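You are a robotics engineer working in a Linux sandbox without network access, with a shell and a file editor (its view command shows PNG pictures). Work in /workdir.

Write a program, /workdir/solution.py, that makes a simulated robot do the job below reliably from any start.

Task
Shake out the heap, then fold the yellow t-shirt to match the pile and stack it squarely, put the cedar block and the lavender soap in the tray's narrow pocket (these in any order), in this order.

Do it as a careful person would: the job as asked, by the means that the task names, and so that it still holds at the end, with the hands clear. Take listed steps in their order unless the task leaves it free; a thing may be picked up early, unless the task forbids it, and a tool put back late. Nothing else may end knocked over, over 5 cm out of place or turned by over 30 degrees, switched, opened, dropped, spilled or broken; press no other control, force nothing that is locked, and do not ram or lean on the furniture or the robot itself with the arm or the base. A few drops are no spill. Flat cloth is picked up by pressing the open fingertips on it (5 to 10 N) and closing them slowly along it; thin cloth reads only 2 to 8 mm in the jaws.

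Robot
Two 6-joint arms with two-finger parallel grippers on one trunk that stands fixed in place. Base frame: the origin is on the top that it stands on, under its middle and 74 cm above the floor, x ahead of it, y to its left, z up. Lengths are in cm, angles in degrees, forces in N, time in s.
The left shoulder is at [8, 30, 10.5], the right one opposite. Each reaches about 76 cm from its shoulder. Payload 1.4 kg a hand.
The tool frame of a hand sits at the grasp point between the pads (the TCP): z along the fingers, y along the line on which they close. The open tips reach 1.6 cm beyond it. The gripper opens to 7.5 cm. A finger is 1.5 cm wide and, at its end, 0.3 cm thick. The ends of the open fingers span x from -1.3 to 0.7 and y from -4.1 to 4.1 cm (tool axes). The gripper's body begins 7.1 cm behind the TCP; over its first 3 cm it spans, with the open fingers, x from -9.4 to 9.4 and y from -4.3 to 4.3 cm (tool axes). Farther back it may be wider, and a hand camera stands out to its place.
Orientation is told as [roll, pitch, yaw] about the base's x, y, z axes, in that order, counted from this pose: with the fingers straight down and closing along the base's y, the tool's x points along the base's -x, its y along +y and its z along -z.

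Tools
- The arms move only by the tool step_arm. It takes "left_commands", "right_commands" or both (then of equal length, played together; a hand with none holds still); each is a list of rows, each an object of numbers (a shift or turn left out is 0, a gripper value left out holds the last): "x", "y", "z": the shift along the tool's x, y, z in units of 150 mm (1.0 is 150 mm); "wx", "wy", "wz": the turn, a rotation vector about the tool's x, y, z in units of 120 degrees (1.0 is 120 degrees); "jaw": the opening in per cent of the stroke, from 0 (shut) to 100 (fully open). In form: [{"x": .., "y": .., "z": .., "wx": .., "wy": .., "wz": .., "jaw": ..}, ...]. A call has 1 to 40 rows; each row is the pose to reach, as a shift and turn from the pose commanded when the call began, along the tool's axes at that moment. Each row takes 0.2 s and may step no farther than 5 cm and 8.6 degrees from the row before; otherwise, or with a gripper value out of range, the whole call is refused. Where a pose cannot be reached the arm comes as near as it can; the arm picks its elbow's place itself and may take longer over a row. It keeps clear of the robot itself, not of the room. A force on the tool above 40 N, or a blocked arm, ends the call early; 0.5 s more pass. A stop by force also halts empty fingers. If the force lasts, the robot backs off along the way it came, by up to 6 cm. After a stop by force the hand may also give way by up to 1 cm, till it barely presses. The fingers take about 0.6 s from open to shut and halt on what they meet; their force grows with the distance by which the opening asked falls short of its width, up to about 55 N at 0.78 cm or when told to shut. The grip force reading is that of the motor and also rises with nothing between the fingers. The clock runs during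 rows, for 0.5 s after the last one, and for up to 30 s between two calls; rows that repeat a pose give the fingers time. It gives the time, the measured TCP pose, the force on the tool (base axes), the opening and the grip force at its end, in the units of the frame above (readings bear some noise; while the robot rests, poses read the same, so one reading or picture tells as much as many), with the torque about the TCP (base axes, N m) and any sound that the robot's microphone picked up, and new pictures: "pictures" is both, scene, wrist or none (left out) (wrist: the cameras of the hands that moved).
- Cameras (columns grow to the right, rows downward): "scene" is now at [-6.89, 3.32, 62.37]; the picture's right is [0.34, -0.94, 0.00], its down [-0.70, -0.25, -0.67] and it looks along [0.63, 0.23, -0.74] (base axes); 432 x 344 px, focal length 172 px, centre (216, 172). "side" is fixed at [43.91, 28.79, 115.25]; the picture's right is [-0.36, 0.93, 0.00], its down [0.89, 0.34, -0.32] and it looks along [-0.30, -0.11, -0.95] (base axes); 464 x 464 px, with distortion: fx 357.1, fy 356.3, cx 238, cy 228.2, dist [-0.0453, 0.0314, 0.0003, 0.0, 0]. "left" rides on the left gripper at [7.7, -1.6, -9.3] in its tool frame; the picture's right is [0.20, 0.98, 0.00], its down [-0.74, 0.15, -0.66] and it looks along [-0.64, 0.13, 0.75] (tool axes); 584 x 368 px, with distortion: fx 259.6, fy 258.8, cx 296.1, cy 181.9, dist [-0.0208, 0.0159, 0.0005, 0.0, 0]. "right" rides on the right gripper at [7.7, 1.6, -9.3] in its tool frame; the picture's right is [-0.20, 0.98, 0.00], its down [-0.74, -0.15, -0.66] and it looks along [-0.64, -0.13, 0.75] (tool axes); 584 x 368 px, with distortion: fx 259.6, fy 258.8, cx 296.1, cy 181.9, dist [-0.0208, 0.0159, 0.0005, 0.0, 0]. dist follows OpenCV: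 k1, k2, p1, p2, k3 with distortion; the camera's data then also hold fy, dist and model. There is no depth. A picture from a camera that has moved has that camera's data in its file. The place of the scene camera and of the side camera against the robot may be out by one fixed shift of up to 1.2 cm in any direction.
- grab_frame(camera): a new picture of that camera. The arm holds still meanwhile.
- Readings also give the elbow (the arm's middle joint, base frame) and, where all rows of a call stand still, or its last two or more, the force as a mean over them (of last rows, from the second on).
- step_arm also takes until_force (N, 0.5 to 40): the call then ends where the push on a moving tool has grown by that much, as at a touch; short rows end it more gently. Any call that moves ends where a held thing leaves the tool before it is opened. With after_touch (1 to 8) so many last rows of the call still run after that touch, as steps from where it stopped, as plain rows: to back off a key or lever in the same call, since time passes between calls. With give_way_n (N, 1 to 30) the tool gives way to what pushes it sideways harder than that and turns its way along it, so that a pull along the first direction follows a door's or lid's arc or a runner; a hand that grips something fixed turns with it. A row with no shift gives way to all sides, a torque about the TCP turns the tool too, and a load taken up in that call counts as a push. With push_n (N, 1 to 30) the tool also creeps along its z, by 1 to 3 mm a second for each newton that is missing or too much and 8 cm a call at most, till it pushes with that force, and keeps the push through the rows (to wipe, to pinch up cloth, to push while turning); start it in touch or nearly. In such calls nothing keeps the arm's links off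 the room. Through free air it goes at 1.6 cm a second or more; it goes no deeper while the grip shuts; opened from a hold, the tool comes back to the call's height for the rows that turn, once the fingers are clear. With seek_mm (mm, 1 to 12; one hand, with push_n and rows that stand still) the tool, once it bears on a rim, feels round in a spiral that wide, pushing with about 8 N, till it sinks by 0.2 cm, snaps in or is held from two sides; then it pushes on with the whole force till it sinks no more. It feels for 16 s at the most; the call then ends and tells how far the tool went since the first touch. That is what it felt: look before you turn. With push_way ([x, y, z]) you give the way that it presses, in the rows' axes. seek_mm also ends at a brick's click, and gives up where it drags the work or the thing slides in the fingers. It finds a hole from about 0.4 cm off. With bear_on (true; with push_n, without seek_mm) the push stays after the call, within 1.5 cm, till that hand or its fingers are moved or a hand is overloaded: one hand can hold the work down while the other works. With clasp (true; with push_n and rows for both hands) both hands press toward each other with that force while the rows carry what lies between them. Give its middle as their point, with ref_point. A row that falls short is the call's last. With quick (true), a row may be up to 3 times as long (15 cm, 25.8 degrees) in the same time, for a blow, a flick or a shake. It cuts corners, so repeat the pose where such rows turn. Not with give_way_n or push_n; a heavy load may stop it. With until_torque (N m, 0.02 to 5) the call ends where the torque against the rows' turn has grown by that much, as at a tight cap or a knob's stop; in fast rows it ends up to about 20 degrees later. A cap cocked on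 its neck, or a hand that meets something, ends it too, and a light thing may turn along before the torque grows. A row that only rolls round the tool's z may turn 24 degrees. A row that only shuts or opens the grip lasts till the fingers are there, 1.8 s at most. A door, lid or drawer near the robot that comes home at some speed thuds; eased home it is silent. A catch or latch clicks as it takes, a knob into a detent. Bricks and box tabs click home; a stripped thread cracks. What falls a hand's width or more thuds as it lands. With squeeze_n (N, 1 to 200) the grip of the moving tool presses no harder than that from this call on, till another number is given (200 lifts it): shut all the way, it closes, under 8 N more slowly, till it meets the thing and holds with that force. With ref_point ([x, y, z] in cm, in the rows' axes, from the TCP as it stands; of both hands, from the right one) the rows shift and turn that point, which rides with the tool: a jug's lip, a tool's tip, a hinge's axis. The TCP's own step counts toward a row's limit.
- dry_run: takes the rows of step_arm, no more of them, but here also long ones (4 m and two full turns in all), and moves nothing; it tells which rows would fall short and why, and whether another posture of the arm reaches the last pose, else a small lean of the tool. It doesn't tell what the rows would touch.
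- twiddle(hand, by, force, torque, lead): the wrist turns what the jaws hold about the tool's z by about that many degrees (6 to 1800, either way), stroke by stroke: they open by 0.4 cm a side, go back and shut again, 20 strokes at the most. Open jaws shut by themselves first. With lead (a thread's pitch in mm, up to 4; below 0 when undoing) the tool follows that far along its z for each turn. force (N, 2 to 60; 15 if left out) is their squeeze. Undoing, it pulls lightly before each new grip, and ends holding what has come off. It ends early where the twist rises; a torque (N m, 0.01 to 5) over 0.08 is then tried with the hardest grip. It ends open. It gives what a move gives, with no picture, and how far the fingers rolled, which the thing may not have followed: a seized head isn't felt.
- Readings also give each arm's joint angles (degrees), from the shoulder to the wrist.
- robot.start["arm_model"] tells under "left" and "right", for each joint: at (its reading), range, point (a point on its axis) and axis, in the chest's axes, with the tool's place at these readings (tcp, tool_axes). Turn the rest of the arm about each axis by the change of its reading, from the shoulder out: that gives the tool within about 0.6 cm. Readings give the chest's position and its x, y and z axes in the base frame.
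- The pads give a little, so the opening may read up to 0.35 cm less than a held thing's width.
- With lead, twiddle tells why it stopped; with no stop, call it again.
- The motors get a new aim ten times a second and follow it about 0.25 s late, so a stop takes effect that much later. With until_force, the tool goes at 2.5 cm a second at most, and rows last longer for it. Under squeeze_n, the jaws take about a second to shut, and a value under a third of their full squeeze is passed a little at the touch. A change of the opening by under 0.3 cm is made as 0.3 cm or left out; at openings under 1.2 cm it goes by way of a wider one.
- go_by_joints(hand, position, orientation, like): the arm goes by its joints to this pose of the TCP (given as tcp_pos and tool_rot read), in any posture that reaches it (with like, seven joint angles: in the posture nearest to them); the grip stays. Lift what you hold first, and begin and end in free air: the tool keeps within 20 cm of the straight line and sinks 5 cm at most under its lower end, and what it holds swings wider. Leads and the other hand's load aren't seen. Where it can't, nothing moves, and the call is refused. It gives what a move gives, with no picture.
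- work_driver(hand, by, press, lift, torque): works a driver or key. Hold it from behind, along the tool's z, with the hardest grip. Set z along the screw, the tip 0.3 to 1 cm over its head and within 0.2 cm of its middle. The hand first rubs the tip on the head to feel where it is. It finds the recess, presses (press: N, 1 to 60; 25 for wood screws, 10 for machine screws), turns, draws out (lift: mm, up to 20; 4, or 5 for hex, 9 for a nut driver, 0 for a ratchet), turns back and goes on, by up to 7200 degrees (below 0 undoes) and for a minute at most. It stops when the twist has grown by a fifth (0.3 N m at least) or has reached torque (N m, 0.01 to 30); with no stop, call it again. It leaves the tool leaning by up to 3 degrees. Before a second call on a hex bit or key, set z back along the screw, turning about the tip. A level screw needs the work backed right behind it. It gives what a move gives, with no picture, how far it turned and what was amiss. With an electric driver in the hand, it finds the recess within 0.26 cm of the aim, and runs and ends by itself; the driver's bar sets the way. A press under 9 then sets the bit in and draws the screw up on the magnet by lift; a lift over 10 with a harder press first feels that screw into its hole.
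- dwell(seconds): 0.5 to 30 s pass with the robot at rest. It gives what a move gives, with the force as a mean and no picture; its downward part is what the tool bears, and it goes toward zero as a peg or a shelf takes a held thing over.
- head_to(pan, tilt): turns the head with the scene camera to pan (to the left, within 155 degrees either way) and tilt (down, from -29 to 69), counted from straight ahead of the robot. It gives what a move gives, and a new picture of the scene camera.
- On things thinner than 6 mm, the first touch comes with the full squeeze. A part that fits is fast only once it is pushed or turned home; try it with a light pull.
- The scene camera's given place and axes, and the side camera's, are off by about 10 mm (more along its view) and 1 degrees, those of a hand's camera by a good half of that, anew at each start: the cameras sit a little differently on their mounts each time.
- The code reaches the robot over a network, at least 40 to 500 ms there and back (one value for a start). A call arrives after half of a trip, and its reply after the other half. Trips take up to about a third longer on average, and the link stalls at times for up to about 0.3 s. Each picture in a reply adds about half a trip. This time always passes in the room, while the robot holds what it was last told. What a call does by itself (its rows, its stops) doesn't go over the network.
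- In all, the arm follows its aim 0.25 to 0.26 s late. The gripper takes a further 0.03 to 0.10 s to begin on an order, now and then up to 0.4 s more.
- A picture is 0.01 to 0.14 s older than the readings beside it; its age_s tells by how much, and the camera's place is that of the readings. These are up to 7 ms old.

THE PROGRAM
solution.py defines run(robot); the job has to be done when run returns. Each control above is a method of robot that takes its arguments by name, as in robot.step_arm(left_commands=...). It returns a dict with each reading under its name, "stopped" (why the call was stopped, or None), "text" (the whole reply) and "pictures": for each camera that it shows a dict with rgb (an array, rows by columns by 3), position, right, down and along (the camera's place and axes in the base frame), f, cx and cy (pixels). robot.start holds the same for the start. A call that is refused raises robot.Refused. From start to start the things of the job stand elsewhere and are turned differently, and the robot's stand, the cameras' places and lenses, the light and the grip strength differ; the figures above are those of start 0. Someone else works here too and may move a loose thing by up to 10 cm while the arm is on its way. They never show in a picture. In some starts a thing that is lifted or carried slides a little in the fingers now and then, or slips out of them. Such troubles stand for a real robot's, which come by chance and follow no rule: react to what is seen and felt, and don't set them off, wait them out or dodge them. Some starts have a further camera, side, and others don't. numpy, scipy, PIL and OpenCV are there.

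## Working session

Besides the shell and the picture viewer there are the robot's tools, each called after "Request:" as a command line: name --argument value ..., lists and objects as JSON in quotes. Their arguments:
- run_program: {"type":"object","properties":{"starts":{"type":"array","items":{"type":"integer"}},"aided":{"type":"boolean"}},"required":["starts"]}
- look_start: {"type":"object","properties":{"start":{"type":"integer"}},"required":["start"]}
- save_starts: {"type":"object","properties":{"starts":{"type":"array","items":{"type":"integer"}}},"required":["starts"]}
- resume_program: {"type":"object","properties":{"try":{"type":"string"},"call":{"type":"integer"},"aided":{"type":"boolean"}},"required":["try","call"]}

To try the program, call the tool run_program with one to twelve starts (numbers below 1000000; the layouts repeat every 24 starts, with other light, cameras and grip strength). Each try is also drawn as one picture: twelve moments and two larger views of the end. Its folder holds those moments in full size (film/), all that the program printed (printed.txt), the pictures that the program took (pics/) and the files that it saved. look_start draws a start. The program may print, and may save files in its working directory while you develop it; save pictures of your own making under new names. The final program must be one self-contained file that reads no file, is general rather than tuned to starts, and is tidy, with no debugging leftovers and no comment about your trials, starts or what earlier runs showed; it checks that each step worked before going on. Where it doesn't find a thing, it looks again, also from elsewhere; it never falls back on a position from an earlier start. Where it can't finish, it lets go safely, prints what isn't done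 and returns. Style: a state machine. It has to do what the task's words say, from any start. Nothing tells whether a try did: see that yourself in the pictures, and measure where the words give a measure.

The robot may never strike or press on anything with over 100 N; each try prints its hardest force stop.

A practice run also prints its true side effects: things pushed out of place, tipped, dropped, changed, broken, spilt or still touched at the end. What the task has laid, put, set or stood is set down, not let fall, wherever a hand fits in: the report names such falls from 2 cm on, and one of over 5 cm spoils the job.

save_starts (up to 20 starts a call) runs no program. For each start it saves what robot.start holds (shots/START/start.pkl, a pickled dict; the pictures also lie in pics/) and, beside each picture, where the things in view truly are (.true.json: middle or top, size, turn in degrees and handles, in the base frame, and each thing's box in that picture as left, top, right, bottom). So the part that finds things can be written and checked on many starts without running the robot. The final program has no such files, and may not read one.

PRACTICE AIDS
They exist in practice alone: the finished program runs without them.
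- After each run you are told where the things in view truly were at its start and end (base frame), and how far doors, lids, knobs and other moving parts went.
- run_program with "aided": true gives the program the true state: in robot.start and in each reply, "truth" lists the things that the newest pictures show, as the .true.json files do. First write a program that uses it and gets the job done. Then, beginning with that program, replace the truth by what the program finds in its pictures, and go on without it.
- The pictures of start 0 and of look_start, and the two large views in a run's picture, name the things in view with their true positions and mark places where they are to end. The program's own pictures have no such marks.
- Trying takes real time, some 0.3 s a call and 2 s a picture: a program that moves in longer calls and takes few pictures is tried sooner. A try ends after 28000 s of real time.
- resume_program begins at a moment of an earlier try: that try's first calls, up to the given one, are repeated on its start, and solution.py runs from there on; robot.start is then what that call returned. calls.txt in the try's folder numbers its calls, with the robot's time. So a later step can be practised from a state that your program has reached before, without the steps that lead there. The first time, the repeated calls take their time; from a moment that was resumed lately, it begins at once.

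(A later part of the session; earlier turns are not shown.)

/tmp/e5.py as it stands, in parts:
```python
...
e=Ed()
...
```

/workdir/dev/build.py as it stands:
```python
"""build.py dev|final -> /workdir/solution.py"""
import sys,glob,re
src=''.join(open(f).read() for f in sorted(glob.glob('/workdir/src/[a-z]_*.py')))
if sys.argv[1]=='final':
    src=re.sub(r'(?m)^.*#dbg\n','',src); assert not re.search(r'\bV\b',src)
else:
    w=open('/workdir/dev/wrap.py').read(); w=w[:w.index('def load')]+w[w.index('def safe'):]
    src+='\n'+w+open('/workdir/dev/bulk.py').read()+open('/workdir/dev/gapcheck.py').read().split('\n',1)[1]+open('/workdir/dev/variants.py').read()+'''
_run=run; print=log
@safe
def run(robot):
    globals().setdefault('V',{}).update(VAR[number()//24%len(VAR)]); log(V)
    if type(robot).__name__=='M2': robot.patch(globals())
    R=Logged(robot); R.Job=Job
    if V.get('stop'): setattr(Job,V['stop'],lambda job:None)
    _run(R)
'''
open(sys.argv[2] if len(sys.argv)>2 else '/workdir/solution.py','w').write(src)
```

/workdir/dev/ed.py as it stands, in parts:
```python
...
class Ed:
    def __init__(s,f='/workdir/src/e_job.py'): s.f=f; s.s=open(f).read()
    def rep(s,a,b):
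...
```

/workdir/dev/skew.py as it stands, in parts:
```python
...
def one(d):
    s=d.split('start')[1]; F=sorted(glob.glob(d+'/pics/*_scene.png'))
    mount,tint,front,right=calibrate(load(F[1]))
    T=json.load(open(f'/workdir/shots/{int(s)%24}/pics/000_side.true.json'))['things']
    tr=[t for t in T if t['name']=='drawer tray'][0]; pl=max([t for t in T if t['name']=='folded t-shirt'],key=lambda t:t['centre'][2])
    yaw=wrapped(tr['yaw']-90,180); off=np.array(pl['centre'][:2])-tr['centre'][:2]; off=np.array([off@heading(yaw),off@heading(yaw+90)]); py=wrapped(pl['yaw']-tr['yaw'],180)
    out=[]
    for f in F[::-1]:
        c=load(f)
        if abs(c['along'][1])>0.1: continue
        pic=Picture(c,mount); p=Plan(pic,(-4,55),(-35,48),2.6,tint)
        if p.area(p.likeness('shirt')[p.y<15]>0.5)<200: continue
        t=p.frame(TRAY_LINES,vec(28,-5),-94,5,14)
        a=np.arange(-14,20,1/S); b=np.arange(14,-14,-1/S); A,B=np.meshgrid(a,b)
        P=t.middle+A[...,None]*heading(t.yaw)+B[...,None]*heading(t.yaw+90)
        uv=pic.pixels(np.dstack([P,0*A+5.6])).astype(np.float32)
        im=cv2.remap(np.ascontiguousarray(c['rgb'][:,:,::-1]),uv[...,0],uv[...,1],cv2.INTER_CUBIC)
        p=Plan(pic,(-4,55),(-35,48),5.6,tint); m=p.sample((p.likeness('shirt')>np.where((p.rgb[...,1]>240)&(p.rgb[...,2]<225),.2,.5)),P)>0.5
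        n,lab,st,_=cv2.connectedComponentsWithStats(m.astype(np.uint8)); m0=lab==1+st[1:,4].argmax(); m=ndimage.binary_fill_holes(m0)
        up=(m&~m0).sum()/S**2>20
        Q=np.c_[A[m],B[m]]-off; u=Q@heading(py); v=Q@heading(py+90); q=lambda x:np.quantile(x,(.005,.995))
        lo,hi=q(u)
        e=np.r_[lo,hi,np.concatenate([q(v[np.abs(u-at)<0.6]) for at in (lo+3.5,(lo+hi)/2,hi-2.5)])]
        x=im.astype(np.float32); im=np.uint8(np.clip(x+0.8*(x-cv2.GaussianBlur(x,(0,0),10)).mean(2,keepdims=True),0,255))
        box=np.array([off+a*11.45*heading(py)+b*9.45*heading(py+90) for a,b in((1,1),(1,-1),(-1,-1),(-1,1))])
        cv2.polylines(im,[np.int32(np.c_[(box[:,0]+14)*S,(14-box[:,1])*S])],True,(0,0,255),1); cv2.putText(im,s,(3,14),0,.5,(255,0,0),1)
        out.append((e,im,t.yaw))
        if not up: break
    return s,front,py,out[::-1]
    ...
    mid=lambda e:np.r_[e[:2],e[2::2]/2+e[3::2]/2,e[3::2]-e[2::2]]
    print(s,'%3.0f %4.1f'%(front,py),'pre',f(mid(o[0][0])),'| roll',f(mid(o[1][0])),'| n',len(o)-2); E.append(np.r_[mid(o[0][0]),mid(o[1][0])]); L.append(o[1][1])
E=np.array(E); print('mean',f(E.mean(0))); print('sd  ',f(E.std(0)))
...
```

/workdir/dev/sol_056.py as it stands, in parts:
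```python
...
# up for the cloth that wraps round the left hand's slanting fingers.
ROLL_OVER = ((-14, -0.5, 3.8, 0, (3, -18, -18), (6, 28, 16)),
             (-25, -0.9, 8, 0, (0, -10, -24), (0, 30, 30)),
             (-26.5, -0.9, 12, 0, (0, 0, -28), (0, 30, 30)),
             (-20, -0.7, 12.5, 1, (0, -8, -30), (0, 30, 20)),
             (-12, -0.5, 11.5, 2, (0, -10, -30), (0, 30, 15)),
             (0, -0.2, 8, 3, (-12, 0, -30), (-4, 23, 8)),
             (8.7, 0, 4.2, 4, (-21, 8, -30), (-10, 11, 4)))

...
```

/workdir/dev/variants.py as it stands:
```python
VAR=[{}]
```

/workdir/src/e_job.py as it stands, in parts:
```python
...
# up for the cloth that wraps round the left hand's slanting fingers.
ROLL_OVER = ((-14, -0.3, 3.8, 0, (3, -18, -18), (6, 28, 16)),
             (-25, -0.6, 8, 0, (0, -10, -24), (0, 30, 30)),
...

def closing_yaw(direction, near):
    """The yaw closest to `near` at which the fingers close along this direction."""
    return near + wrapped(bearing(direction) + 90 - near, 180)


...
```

Request:
run_program --starts '[3002,3004,3005,3006,3008,3011,3012,3018,3020,3021,3022,3023]' --aided false

```text
start 3002: the program ran to its end; ended at 464 s after 210 calls; force stops 0; side effects: none; picture: runs/057_start3002/film.png
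truly, at the start (base frame, cm): yellow t-shirt middle [13.9, 5.1, 3.2], its own corners (two of the hem, then the upper outer ends) [[21.8, 5.5, 0.1], [14.6, 4.7, 0.1], [9.0, 15.0, 0.1], [19.3, -2.7, 0.1]], the middle of its top edge [5.5, 7.4, 0.5], 20% lying open; cedar block middle [23.2, -14.5, 1.0], turned 89.0 degrees; tray's narrow pocket top [1.3, 63.0, 0.4], turned 90.0 degrees; lavender soap middle [13.6, -18.6, 1.0], turned 63.0 degrees; folded t-shirt middle [18.9, 63.2, 3.6], turned 91.0 degrees; folded t-shirt middle [18.1, 63.1, 1.5], turned 89.0 degrees; drawer tray middle [15.5, 63.0, 1.3], turned 90.0 degrees
truly, at the end (base frame, cm): yellow t-shirt middle [21.1, 62.3, 5.9], its own corners (two of the hem, then the upper outer ends) [[13.2, 60.4, 5.4], [12.9, 67.3, 5.4], [17.4, 58.9, 5.5], [15.5, 65.3, 6.6]], the middle of its top edge [9.4, 62.9, 4.8], 28% lying open; cedar block middle [2.0, 66.6, 1.5], turned 88.0 degrees; tray's narrow pocket top [2.4, 63.1, 0.4], turned 89.0 degrees; lavender soap middle [2.0, 59.0, 1.5], turned 90.0 degrees
The shirt's edges lie within 1.2 cm of the pile's.
stow: a thing slipped from the left hand
stow: a thing slipped from the left hand

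start 3004: the program ran to its end; ended at 416 s after 164 calls; force stops 1, the hardest at 40 N; side effects: none; picture: runs/057_start3004/film.png
truly, at the start (base frame, cm): yellow t-shirt middle [24.5, 0.6, 3.2], its own corners (two of the hem, then the upper outer ends) [[31.5, 4.3, 0.1], [25.3, 0.6, 0.1], [15.9, 7.5, 0.1], [32.7, -4.1, 0.1]], the middle of its top edge [16.0, -0.8, 0.5], 21% lying open; cedar block middle [32.2, -18.3, 1.0], turned 82.0 degrees; tray's narrow pocket top [9.9, 58.2, 0.4], turned 90.0 degrees; lavender soap middle [24.0, -23.9, 1.0], turned 102.0 degrees; folded t-shirt middle [27.5, 58.3, 3.6], turned 90.0 degrees; folded t-shirt middle [26.7, 58.2, 1.5], turned 89.0 degrees; drawer tray middle [24.1, 58.1, 1.3], turned 90.0 degrees
truly, at the end (base frame, cm): yellow t-shirt middle [29.6, 57.8, 5.8], its own corners (two of the hem, then the upper outer ends) [[21.1, 54.1, 5.3], [21.4, 65.2, 5.4], [26.9, 52.8, 5.6], [24.1, 64.2, 6.0]], the middle of its top edge [17.3, 58.4, 4.8], 30% lying open; cedar block middle [10.6, 62.3, 1.5], turned 89.0 degrees; tray's narrow pocket top [10.8, 58.2, 0.4], turned 89.0 degrees; lavender soap middle [10.2, 54.5, 1.5], turned -91.0 degrees
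draw_up: the fingers caught too little cloth
The shirt's edges lie within 2.1 cm of the pile's.
hand_over: the block does not show between the fingers

start 3005: the program ran to its end; ended at 470 s after 182 calls; force stops 0; side effects: none; picture: runs/057_start3005/film.png
truly, at the start (base frame, cm): yellow t-shirt middle [22.5, 1.1, 3.2], its own corners (two of the hem, then the upper outer ends) [[30.4, 0.5, 0.1], [23.1, 0.7, 0.1], [18.8, 11.5, 0.1], [26.9, -7.2, 0.1]], the middle of its top edge [14.5, 4.4, 0.5], 21% lying open; cedar block middle [33.6, -22.3, 1.0], turned 118.0 degrees; tray's narrow pocket top [10.7, 58.2, 0.4], turned 91.0 degrees; lavender soap middle [22.1, -19.7, 1.0], turned 118.0 degrees; folded t-shirt middle [28.3, 58.6, 3.6], turned 91.0 degrees; folded t-shirt middle [27.5, 58.4, 1.5], turned 90.0 degrees; drawer tray middle [24.9, 58.4, 1.3], turned 91.0 degrees
truly, at the end (base frame, cm): yellow t-shirt middle [30.5, 58.1, 5.9], its own corners (two of the hem, then the upper outer ends) [[24.4, 53.2, 4.9], [24.7, 64.7, 5.1], [26.2, 52.6, 6.3], [24.3, 63.2, 5.5]], the middle of its top edge [18.9, 59.2, 4.8], 28% lying open; cedar block middle [12.1, 63.3, 1.5], turned -92.0 degrees; tray's narrow pocket top [12.4, 59.3, 0.4], turned 88.0 degrees; lavender soap middle [11.8, 55.7, 1.5], turned -92.0 degrees
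shake_out: a hand fell short of its way
The shirt's edges lie within 1.5 cm of the pile's.

start 3006: the program ran to its end; ended at 406 s after 147 calls; force stops 0; side effects: none; picture: runs/057_start3006/film.png
truly, at the start (base frame, cm): yellow t-shirt middle [14.8, 3.4, 3.2], its own corners (two of the hem, then the upper outer ends) [[22.7, 3.4, 0.1], [15.4, 3.0, 0.1], [10.3, 13.5, 0.1], [19.9, -4.6, 0.1]], the middle of its top edge [6.5, 6.1, 0.5], 20% lying open; cedar block middle [26.1, -18.9, 1.0], turned 100.0 degrees; tray's narrow pocket top [8.4, 58.7, 0.4], turned 91.0 degrees; lavender soap middle [18.1, -24.0, 1.0], turned 90.0 degrees; folded t-shirt middle [26.0, 59.1, 3.6], turned 91.0 degrees; folded t-shirt middle [25.2, 58.9, 1.5], turned 90.0 degrees; drawer tray middle [22.6, 58.9, 1.3], turned 91.0 degrees
truly, at the end (base frame, cm): yellow t-shirt middle [27.3, 58.3, 5.9], its own corners (two of the hem, then the upper outer ends) [[19.4, 56.5, 6.2], [19.0, 63.2, 5.6], [23.8, 62.0, 5.5], [21.8, 63.5, 6.4]], the middle of its top edge [15.7, 58.6, 4.8], 28% lying open; cedar block middle [8.0, 62.1, 1.5], turned -92.0 degrees; tray's narrow pocket top [8.6, 58.6, 0.4], turned 89.0 degrees; lavender soap middle [7.9, 54.5, 1.5], turned 88.0 degrees
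The shirt's edges lie within 0.8 cm of the pile's.

start 3008: the program ran to its end; ended at 407 s after 172 calls; force stops 0; side effects: none; picture: runs/057_start3008/film.png
truly, at the start (base frame, cm): yellow t-shirt middle [35.0, -0.3, 3.2], its own corners (two of the hem, then the upper outer ends) [[43.0, -0.5, 0.1], [35.7, -0.7, 0.1], [31.0, 10.0, 0.1], [39.8, -8.4, 0.1]], the middle of its top edge [26.9, 2.7, 0.5], 20% lying open; cedar block middle [36.6, -24.4, 1.0], turned 73.0 degrees; tray's narrow pocket top [13.3, 53.0, 0.4], turned 90.0 degrees; lavender soap middle [28.6, -26.4, 1.0], turned 76.0 degrees; folded t-shirt middle [30.9, 53.3, 3.6], turned 91.0 degrees; folded t-shirt middle [30.1, 53.1, 1.5], turned 89.0 degrees; drawer tray middle [27.5, 53.1, 1.3], turned 90.0 degrees
truly, at the end (base frame, cm): yellow t-shirt middle [33.4, 52.7, 6.0], its own corners (two of the hem, then the upper outer ends) [[24.8, 49.1, 5.5], [23.9, 60.4, 5.5], [30.2, 48.9, 5.2], [29.1, 57.3, 6.8]], the middle of its top edge [22.1, 51.4, 4.8], 27% lying open; cedar block middle [13.8, 57.7, 1.5], turned 88.0 degrees; tray's narrow pocket top [14.3, 53.6, 0.4], turned 89.0 degrees; lavender soap middle [13.3, 50.1, 1.5], turned 88.0 degrees
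The shirt's edges lie within 1.6 cm of the pile's.
hand_over: a thing slipped from the right hand
stow: a thing slipped from the left hand

start 3011: the program ran to its end; ended at 425 s after 153 calls; force stops 0; side effects: none; picture: runs/057_start3011/film.png
truly, at the start (base frame, cm): yellow t-shirt middle [34.6, -2.6, 3.2], its own corners (two of the hem, then the upper outer ends) [[42.2, -0.5, 0.1], [35.3, -2.8, 0.1], [27.7, 6.0, 0.1], [41.6, -8.9, 0.1]], the middle of its top edge [25.9, -2.1, 0.5], 20% lying open; cedar block middle [37.1, -24.0, 1.0], turned 81.0 degrees; tray's narrow pocket top [16.5, 53.6, 0.4], turned 90.0 degrees; lavender soap middle [29.6, -27.1, 1.0], turned 92.0 degrees; folded t-shirt middle [34.0, 54.0, 3.6], turned 91.0 degrees; folded t-shirt middle [33.3, 53.8, 1.5], turned 90.0 degrees; drawer tray middle [30.7, 53.7, 1.3], turned 90.0 degrees
truly, at the end (base frame, cm): yellow t-shirt middle [35.9, 53.1, 5.8], its own corners (two of the hem, then the upper outer ends) [[29.8, 48.6, 5.4], [28.9, 63.4, 5.9], [32.5, 48.6, 5.8], [28.8, 58.8, 5.6]], the middle of its top edge [23.0, 53.5, 4.4], 30% lying open; cedar block middle [16.7, 57.7, 1.5], turned 90.0 degrees; tray's narrow pocket top [17.3, 53.6, 0.4], turned 90.0 degrees; lavender soap middle [16.7, 50.2, 1.5], turned 90.0 degrees
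clear_area: the soap does not show between the fingers
The shirt's edges lie within 1.7 cm of the pile's.

start 3012: the program ran to its end; ended at 367 s after 126 calls; force stops 0; side effects: none; picture: runs/057_start3012/film.png
truly, at the start (base frame, cm): yellow t-shirt middle [28.9, -11.4, 3.2], its own corners (two of the hem, then the upper outer ends) [[36.4, -13.8, 0.1], [29.4, -11.9, 0.1], [27.9, -0.4, 0.1], [31.2, -20.5, 0.1]], the middle of its top edge [21.9, -6.2, 0.5], 20% lying open; cedar block middle [39.6, -33.1, 1.0], turned 76.0 degrees; tray's narrow pocket top [15.8, 44.0, 0.4], turned 89.0 degrees; lavender soap middle [28.3, -35.6, 1.0], turned 84.0 degrees; folded t-shirt middle [33.3, 44.0, 3.6], turned 90.0 degrees; folded t-shirt middle [32.6, 43.9, 1.5], turned 88.0 degrees; drawer tray middle [30.0, 43.8, 1.3], turned 89.0 degrees
truly, at the end (base frame, cm): yellow t-shirt middle [35.9, 43.1, 5.8], its own corners (two of the hem, then the upper outer ends) [[28.2, 41.9, 5.2], [27.6, 48.8, 5.7], [32.1, 39.5, 5.6], [31.7, 48.1, 6.1]], the middle of its top edge [24.1, 43.3, 4.8], 28% lying open; cedar block middle [16.7, 52.4, 1.5], turned 88.0 degrees; tray's narrow pocket top [16.5, 44.1, 0.4], turned 87.0 degrees; lavender soap middle [16.0, 44.8, 1.5], turned 88.0 degrees
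The shirt's edges lie within 1.7 cm of the pile's.

start 3018: the program ran to its end; ended at 398 s after 141 calls; force stops 0; side effects: none; picture: runs/057_start3018/film.png
truly, at the start (base frame, cm): yellow t-shirt middle [20.5, 2.6, 3.2], its own corners (two of the hem, then the upper outer ends) [[27.8, 5.8, 0.1], [21.3, 2.5, 0.1], [12.5, 10.2, 0.1], [28.3, -2.7, 0.1]], the middle of its top edge [11.9, 1.9, 0.5], 21% lying open; cedar block middle [32.0, -19.9, 1.0], turned 88.0 degrees; tray's narrow pocket top [11.4, 58.5, 0.4], turned 90.0 degrees; lavender soap middle [22.3, -21.9, 1.0], turned 82.0 degrees; folded t-shirt middle [29.0, 58.9, 3.6], turned 91.0 degrees; folded t-shirt middle [28.2, 58.7, 1.5], turned 90.0 degrees; drawer tray middle [25.6, 58.6, 1.3], turned 90.0 degrees
truly, at the end (base frame, cm): yellow t-shirt middle [30.4, 58.2, 5.9], its own corners (two of the hem, then the upper outer ends) [[23.0, 58.8, 5.5], [22.1, 64.9, 5.3], [27.9, 53.6, 5.7], [23.8, 64.0, 6.2]], the middle of its top edge [18.3, 58.4, 4.7], 27% lying open; cedar block middle [11.7, 62.7, 1.5], turned 89.0 degrees; tray's narrow pocket top [12.0, 58.9, 0.4], turned 89.0 degrees; lavender soap middle [11.4, 55.2, 1.5], turned 89.0 degrees
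The shirt's edges lie within 0.8 cm of the pile's.

start 3020: the program ran to its end; ended at 409 s after 165 calls; force stops 0; side effects: none; picture: runs/057_start3020/film.png
truly, at the start (base frame, cm): yellow t-shirt middle [17.0, 6.7, 3.2], its own corners (two of the hem, then the upper outer ends) [[25.0, 6.6, 0.1], [17.7, 6.3, 0.1], [12.7, 16.8, 0.1], [22.0, -1.3, 0.1]], the middle of its top edge [8.8, 9.5, 0.5], 20% lying open; cedar block middle [34.6, -18.4, 1.0], turned 73.0 degrees; tray's narrow pocket top [11.3, 58.0, 0.4], turned 90.0 degrees; lavender soap middle [22.0, -20.5, 1.0], turned 73.0 degrees; folded t-shirt middle [28.9, 58.2, 3.6], turned 91.0 degrees; folded t-shirt middle [28.1, 58.1, 1.5], turned 89.0 degrees; drawer tray middle [25.5, 58.0, 1.3], turned 90.0 degrees
truly, at the end (base frame, cm): yellow t-shirt middle [31.2, 58.5, 6.1], its own corners (two of the hem, then the upper outer ends) [[25.2, 57.5, 5.5], [24.2, 64.9, 5.3], [28.5, 53.7, 6.4], [26.0, 64.3, 6.6]], the middle of its top edge [18.9, 59.6, 4.8], 26% lying open; cedar block middle [12.2, 62.6, 1.5], turned 90.0 degrees; tray's narrow pocket top [12.3, 58.7, 0.4], turned 88.0 degrees; lavender soap middle [11.4, 55.0, 1.5], turned 89.0 degrees
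clear_area: the block does not show between the fingers
The shirt's edges lie within 0.5 cm of the pile's.

start 3021: the program ran to its end; ended at 393 s after 159 calls; force stops 0; side effects: none; picture: runs/057_start3021/film.png
truly, at the start (base frame, cm): yellow t-shirt middle [18.5, 2.8, 3.2], its own corners (two of the hem, then the upper outer ends) [[26.0, 5.3, 0.1], [19.2, 2.6, 0.1], [11.1, 11.1, 0.1], [25.8, -3.2, 0.1]], the middle of its top edge [9.8, 2.8, 0.5], 20% lying open; cedar block middle [33.8, -22.5, 1.0], turned 81.0 degrees; tray's narrow pocket top [11.3, 58.0, 0.4], turned 90.0 degrees; lavender soap middle [24.0, -22.9, 1.0], turned 84.0 degrees; folded t-shirt middle [28.9, 58.2, 3.6], turned 91.0 degrees; folded t-shirt middle [28.1, 58.1, 1.5], turned 89.0 degrees; drawer tray middle [25.5, 58.0, 1.3], turned 90.0 degrees
truly, at the end (base frame, cm): yellow t-shirt middle [32.1, 58.7, 6.2], its own corners (two of the hem, then the upper outer ends) [[24.5, 57.9, 5.3], [25.6, 67.4, 5.8], [28.7, 54.2, 6.8], [26.3, 62.6, 6.9]], the middle of its top edge [20.4, 57.9, 4.8], 27% lying open; cedar block middle [14.0, 64.0, 1.5], turned 86.0 degrees; tray's narrow pocket top [13.5, 60.1, 0.4], turned 86.0 degrees; lavender soap middle [13.2, 56.3, 1.5], turned 86.0 degrees
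clear_area: the soap does not show between the fingers
clear_area: a thing slipped from the right hand
The shirt's edges lie within 1.4 cm of the pile's.

start 3022: the program ran to its end; ended at 417 s after 163 calls; force stops 0; side effects: none; picture: runs/057_start3022/film.png
truly, at the start (base frame, cm): yellow t-shirt middle [29.7, 8.7, 3.2], its own corners (two of the hem, then the upper outer ends) [[37.5, 7.3, 0.1], [30.3, 8.2, 0.1], [27.1, 19.4, 0.1], [33.3, -0.1, 0.1]], the middle of its top edge [22.1, 12.8, 0.5], 20% lying open; cedar block middle [31.6, -18.8, 1.0], turned 108.0 degrees; tray's narrow pocket top [11.7, 64.2, 0.4], turned 88.0 degrees; lavender soap middle [23.7, -17.4, 1.0], turned 80.0 degrees; folded t-shirt middle [29.2, 63.7, 3.6], turned 88.0 degrees; folded t-shirt middle [28.5, 63.8, 1.5], turned 87.0 degrees; drawer tray middle [25.9, 63.6, 1.3], turned 88.0 degrees
truly, at the end (base frame, cm): yellow t-shirt middle [31.7, 63.3, 6.0], its own corners (two of the hem, then the upper outer ends) [[23.3, 62.8, 5.2], [24.0, 70.2, 5.1], [29.2, 57.6, 5.8], [26.8, 69.6, 6.7]], the middle of its top edge [19.8, 63.9, 4.8], 26% lying open; cedar block middle [13.0, 68.9, 1.5], turned -97.0 degrees; tray's narrow pocket top [12.9, 65.2, 0.4], turned 84.0 degrees; lavender soap middle [11.9, 61.3, 1.5], turned 84.0 degrees
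draw_up: the fingers caught too little cloth
The shirt's edges lie within 1.1 cm of the pile's.
hand_over: the soap does not show between the fingers

start 3023: the program ran to its end; ended at 395 s after 145 calls; force stops 0; side effects: none; picture: runs/057_start3023/film.png
truly, at the start (base frame, cm): yellow t-shirt middle [20.8, 2.1, 3.2], its own corners (two of the hem, then the upper outer ends) [[28.2, -0.8, 0.1], [21.3, 1.5, 0.1], [20.5, 13.1, 0.1], [22.6, -7.2, 0.1]], the middle of its top edge [14.2, 7.7, 0.5], 21% lying open; cedar block middle [32.9, -22.5, 1.0], turned 86.0 degrees; tray's narrow pocket top [11.9, 58.0, 0.4], turned 91.0 degrees; lavender soap middle [23.5, -23.9, 1.0], turned 79.0 degrees; folded t-shirt middle [29.5, 58.6, 3.6], turned 92.0 degrees; folded t-shirt middle [28.6, 58.4, 1.5], turned 91.0 degrees; drawer tray middle [26.1, 58.3, 1.3], turned 91.0 degrees
truly, at the end (base frame, cm): yellow t-shirt middle [31.2, 57.8, 6.0], its own corners (two of the hem, then the upper outer ends) [[24.0, 53.4, 5.0], [23.9, 66.1, 5.3], [27.5, 53.9, 5.7], [27.2, 61.9, 7.1]], the middle of its top edge [18.8, 58.0, 4.4], 29% lying open; cedar block middle [13.2, 61.6, 1.5], turned 90.0 degrees; tray's narrow pocket top [13.2, 57.8, 0.4], turned 91.0 degrees; lavender soap middle [13.1, 53.9, 1.5], turned 90.0 degrees
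The shirt's edges lie within 1.4 cm of the pile's.
```

```bash
cd /workdir/dev; python3 skew.py 057 | tail -14; rm -f ../out/a.png; WRIST=1 python3 final2.py 057 3002 3004 3005 3006 3008 3011 3012 3018 3020 3021 3022 3023
```

```text
3002  37  1.0 pre  -6.5  13.6   1.1   0.7  -0.7  19.8  20.5  19.7 | roll -10.7  11.2  -1.7  -1.1  -0.0  19.9  18.8  18.7 | n 1
3004  47  0.0 pre  -7.2  12.8   0.9   1.4   1.4  18.5  19.2  19.8 | roll -10.9  11.3   0.3  -0.5   0.2  18.7  20.7  19.8 | n 0
3005  47  0.0 pre  -4.9  14.9  -0.1  -0.1   0.0  18.7  18.8  20.3 | roll -11.2  11.3  -2.0  -1.1  -0.4  18.7  19.3  18.8 | n 1
3006  42  0.0 pre  -6.6  13.3   0.3  -0.1  -0.6  17.8  18.2  18.3 | roll -10.4  11.3  -1.5  -0.7  -0.4  19.6  18.5  18.5 | n 1
3008  52  1.0 pre  -7.9  12.3   0.2  -0.1  -1.1  18.0  19.2  18.8 | roll -10.2  11.3  -0.6  -0.3   0.2  20.3  19.5  17.8 | n 0
3011  52  1.0 pre  -7.0  13.6  -0.2  -0.3  -1.7  18.8  20.2  20.8 | roll -11.8  11.6  -3.5  -1.0  -0.6  19.0  20.2  19.1 | n 1
3012  52  1.0 pre  -6.3  13.4   0.5  -0.2  -1.1  18.7  19.3  19.7 | roll -10.1  11.8  -0.9  -0.5  -0.1  20.5  19.5  19.0 | n 1
3018  47  1.0 pre  -6.5  13.5   0.2  -0.2  -1.1  17.5  18.3  19.2 | roll -11.2  10.7  -0.5  -0.3  -0.4  19.0  18.0  17.5 | n 0
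3020  47  1.0 pre  -6.0  14.0  -0.2  -0.7  -1.6  17.5  18.2  19.3 | roll -10.9  11.9  -2.7  -1.2   0.3  18.5  17.7  17.0 | n 1
3021  47  1.0 pre  -5.6  13.9   0.2  -0.3  -1.5  17.7  19.3  19.8 | roll -10.7  11.2  -0.7   0.4   0.7  19.2  18.5  16.6 | n 0
3022  47  0.0 pre  -7.8  12.7   0.2  -0.4  -1.3  16.9  18.3  18.8 | roll -10.6  11.5  -0.6   0.6   0.5  18.2  17.3  17.0 | n 0
3023  47  1.0 pre  -6.3  14.1   0.6  -0.1  -0.3  18.0  18.8  20.0 | roll -11.2  11.3  -2.3  -0.9  -0.3  19.3  18.7  17.8 | n 1
mean  -6.5  13.5   0.3  -0.0  -0.8  18.2  19.0  19.5 -10.8  11.4  -1.4  -0.6  -0.0  19.2  18.9  18.1
sd     0.8   0.7   0.4   0.5   0.8   0.7   0.7   0.7   0.5   0.3   1.0   0.6   0.4   0.7   0.9   1.0
3002 c-0.5 f-0.5 R+0.6 L+1.7 21.9x21.3 f0.93
3004 c-0.4 f+0.0 R+1.5 L+0.7 22.6x21.1 f0.93
3005 c+0.1 f-0.3 R+1.1 L-0.1 22.7x19.9 f0.95
3006 c-0.6 f-0.2 R+0.6 L+0.8 22.1x20.2 f0.94
3008 c-1.1 f-0.0 R+1.0 L+0.1 21.8x20.0 f0.94
3011 c+0.3 f-0.1 R+1.5 L+0.5 23.1x20.8 f0.95
3012 c-1.1 f+0.5 R+1.0 L+0.9 22.3x20.7 f0.94
3018 c-0.2 f-0.6 R+0.4 L-0.4 22.2x18.8 f0.95
3020 c+0.0 f-0.0 R-0.7 L+0.2 22.9x18.3 f0.96
3021 c-0.5 f-0.1 R+0.6 L+0.8 22.3x20.3 f0.88
3022 c-0.7 f+0.1 R+0.1 L-0.3 22.3x18.7 f0.93
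3023 c+0.5 f-0.7 R+0.9 L+0.7 22.6x20.5 f0.93
```

View /workdir/out/a.png

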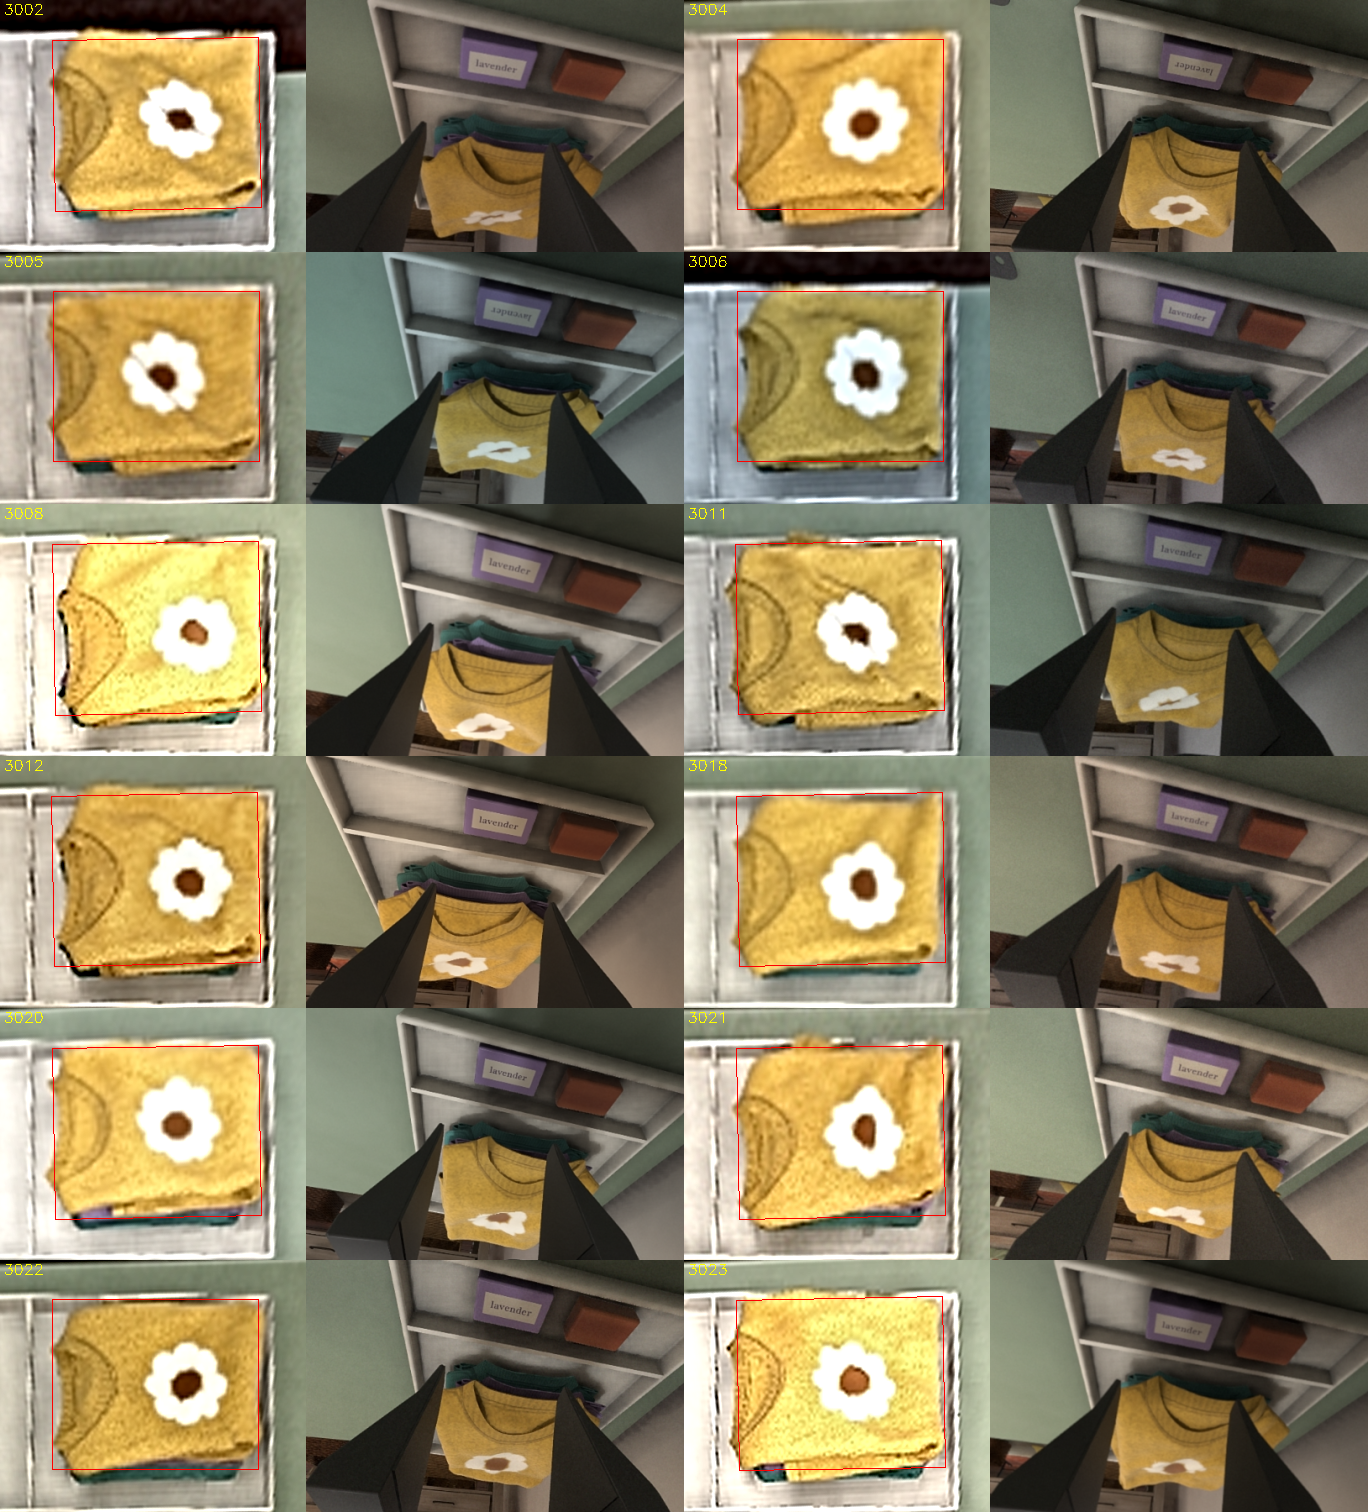

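```bash
cd /workdir/dev; python3 - <<'E'
s=open('skew.py').read()
s=s.replace("hi-2.5)])]","hi-2.5)])]; sl=u[np.abs(v-(e[6]+e[7])/2-6.5)<0.7].max()-u[np.abs(v-(e[6]+e[7])/2+6.5)<0.7].max()")
s=s.replace("out.append((e,im,t.yaw))","out.append((e,im,sl))")
s=s.replace("E.append(np.r_[mid(o[0][0]),mid(o[1][0])])","E.append(np.r_[mid(o[0][0]),mid(o[1][0]),o[1][2],len(o)-2])")
open('skew.py','w').write(s)
E
for r in 048 050 051 052 053 056 057 044 046; do echo "$r $(timeout 100 python3 skew.py $r 2>&1 | tail -2 | head -1)"; done; grep -n -i -E "stop|force" ../runs/057_start3004/calls.txt | head; head -3 ../runs/057_start3004/calls.txt
```

```text
048 mean  -6.5  13.5   0.4   0.2  -0.4  18.5  19.0  19.7 -11.0  11.4   0.3   0.2   0.6  19.0  19.3  18.6   0.2   0.0
050     raise self._value
051     raise self._value
052 mean  -6.5  13.5   0.3  -0.1  -0.9  18.0  18.8  19.1 -10.9  11.3  -0.3   0.0   0.7  19.1  18.9  18.3  -0.3   0.1
053 mean  -6.3  13.6   0.2  -0.1  -0.9  18.4  19.1  19.7 -10.7  11.5  -0.8  -0.2   0.8  19.7  19.2  18.6  -0.2   0.3
056 mean  -6.1  13.9   0.2  -0.1  -1.0  18.1  18.9  19.5 -11.1  11.2  -0.7   0.3   0.9  19.2  18.8  18.2  -0.3   0.3
057 mean  -6.5  13.5   0.3  -0.0  -0.8  18.2  19.0  19.5 -10.8  11.4  -1.4  -0.6  -0.0  19.2  18.9  18.1  -0.3   0.6
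044     raise self._value
046 mean  -6.6  13.4   0.6   0.4  -0.2  18.1  18.6  19.2 -11.0  11.6   0.9   0.5   0.2  18.7  19.3  18.1   1.3   0.0
1 1.5 s step_arm
2 2.3 s go_by_joints
3 3.2 s go_by_joints
```

View /workdir/out/a.png

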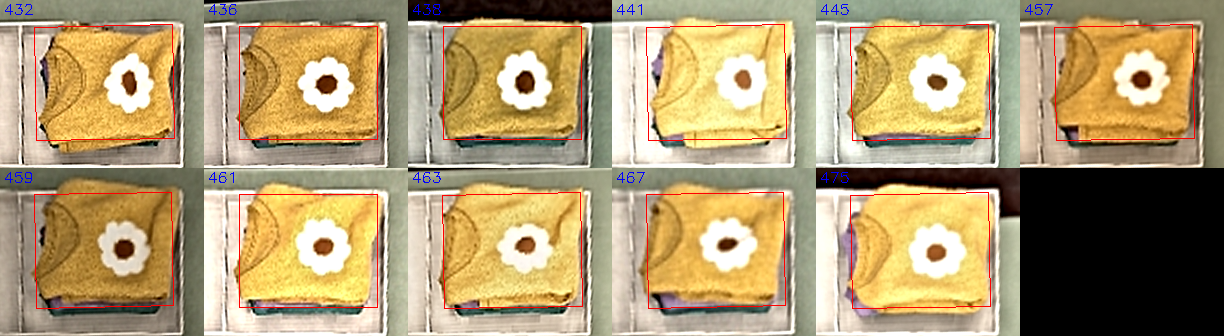

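```bash
cd /workdir; python3 - <<'E'
p='src/e_job.py'; s=open(p).read()
i=s.index('ROLL_OVER = '); j=s.index('\n\n\ndef closing_yaw')
s=s[:i]+'''ROLL_OVER = ((-14, -0.5, 3.8, 0, (3, -18, -18), (6, 28, 16)),
             (-25, -0.9, 8, 0, (0, -10, -24), (0, 30, 30)),
             (-26.5, -0.9, 12, 0, (0, 0, -28), (0, 30, 30)),
             (-20, -0.7, 12.5, 0.5, (0, -8, -30), (0, 30, 20)),
             (-12, -0.5, 11.5, 1, (0, -10, -30), (0, 30, 15)),
             (0, -0.3, 8, 1.5, (-12, 0, -30), (-3, 23, 8)),
             (8.8, -0.2, 4.2, 2, (-20, 8, -30), (-9, 11, 4)))'''+s[j:]
open(p,'w').write(s)
E
cd dev; python3 build.py final; diff sol_056.py ../solution.py; cp ../solution.py sol_058.py; cp ../src/e_job.py e_job_058.py; python3 -m py_compile ../solution.py && echo ok; grep -c dbg ../solution.py; ls ../runs | grep -c 'start40[0-9][0-9]$'
```

```text
660,663c660,663
<              (-20, -0.7, 12.5, 1, (0, -8, -30), (0, 30, 20)),
<              (-12, -0.5, 11.5, 2, (0, -10, -30), (0, 30, 15)),
<              (0, -0.2, 8, 3, (-12, 0, -30), (-4, 23, 8)),
<              (8.7, 0, 4.2, 4, (-21, 8, -30), (-10, 11, 4)))
---
>              (-20, -0.7, 12.5, 0.5, (0, -8, -30), (0, 30, 20)),
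>              (-12, -0.5, 11.5, 1, (0, -10, -30), (0, 30, 15)),
>              (0, -0.3, 8, 1.5, (-12, 0, -30), (-3, 23, 8)),
>              (8.8, -0.2, 4.2, 2, (-20, 8, -30), (-9, 11, 4)))
ok
0
0
```

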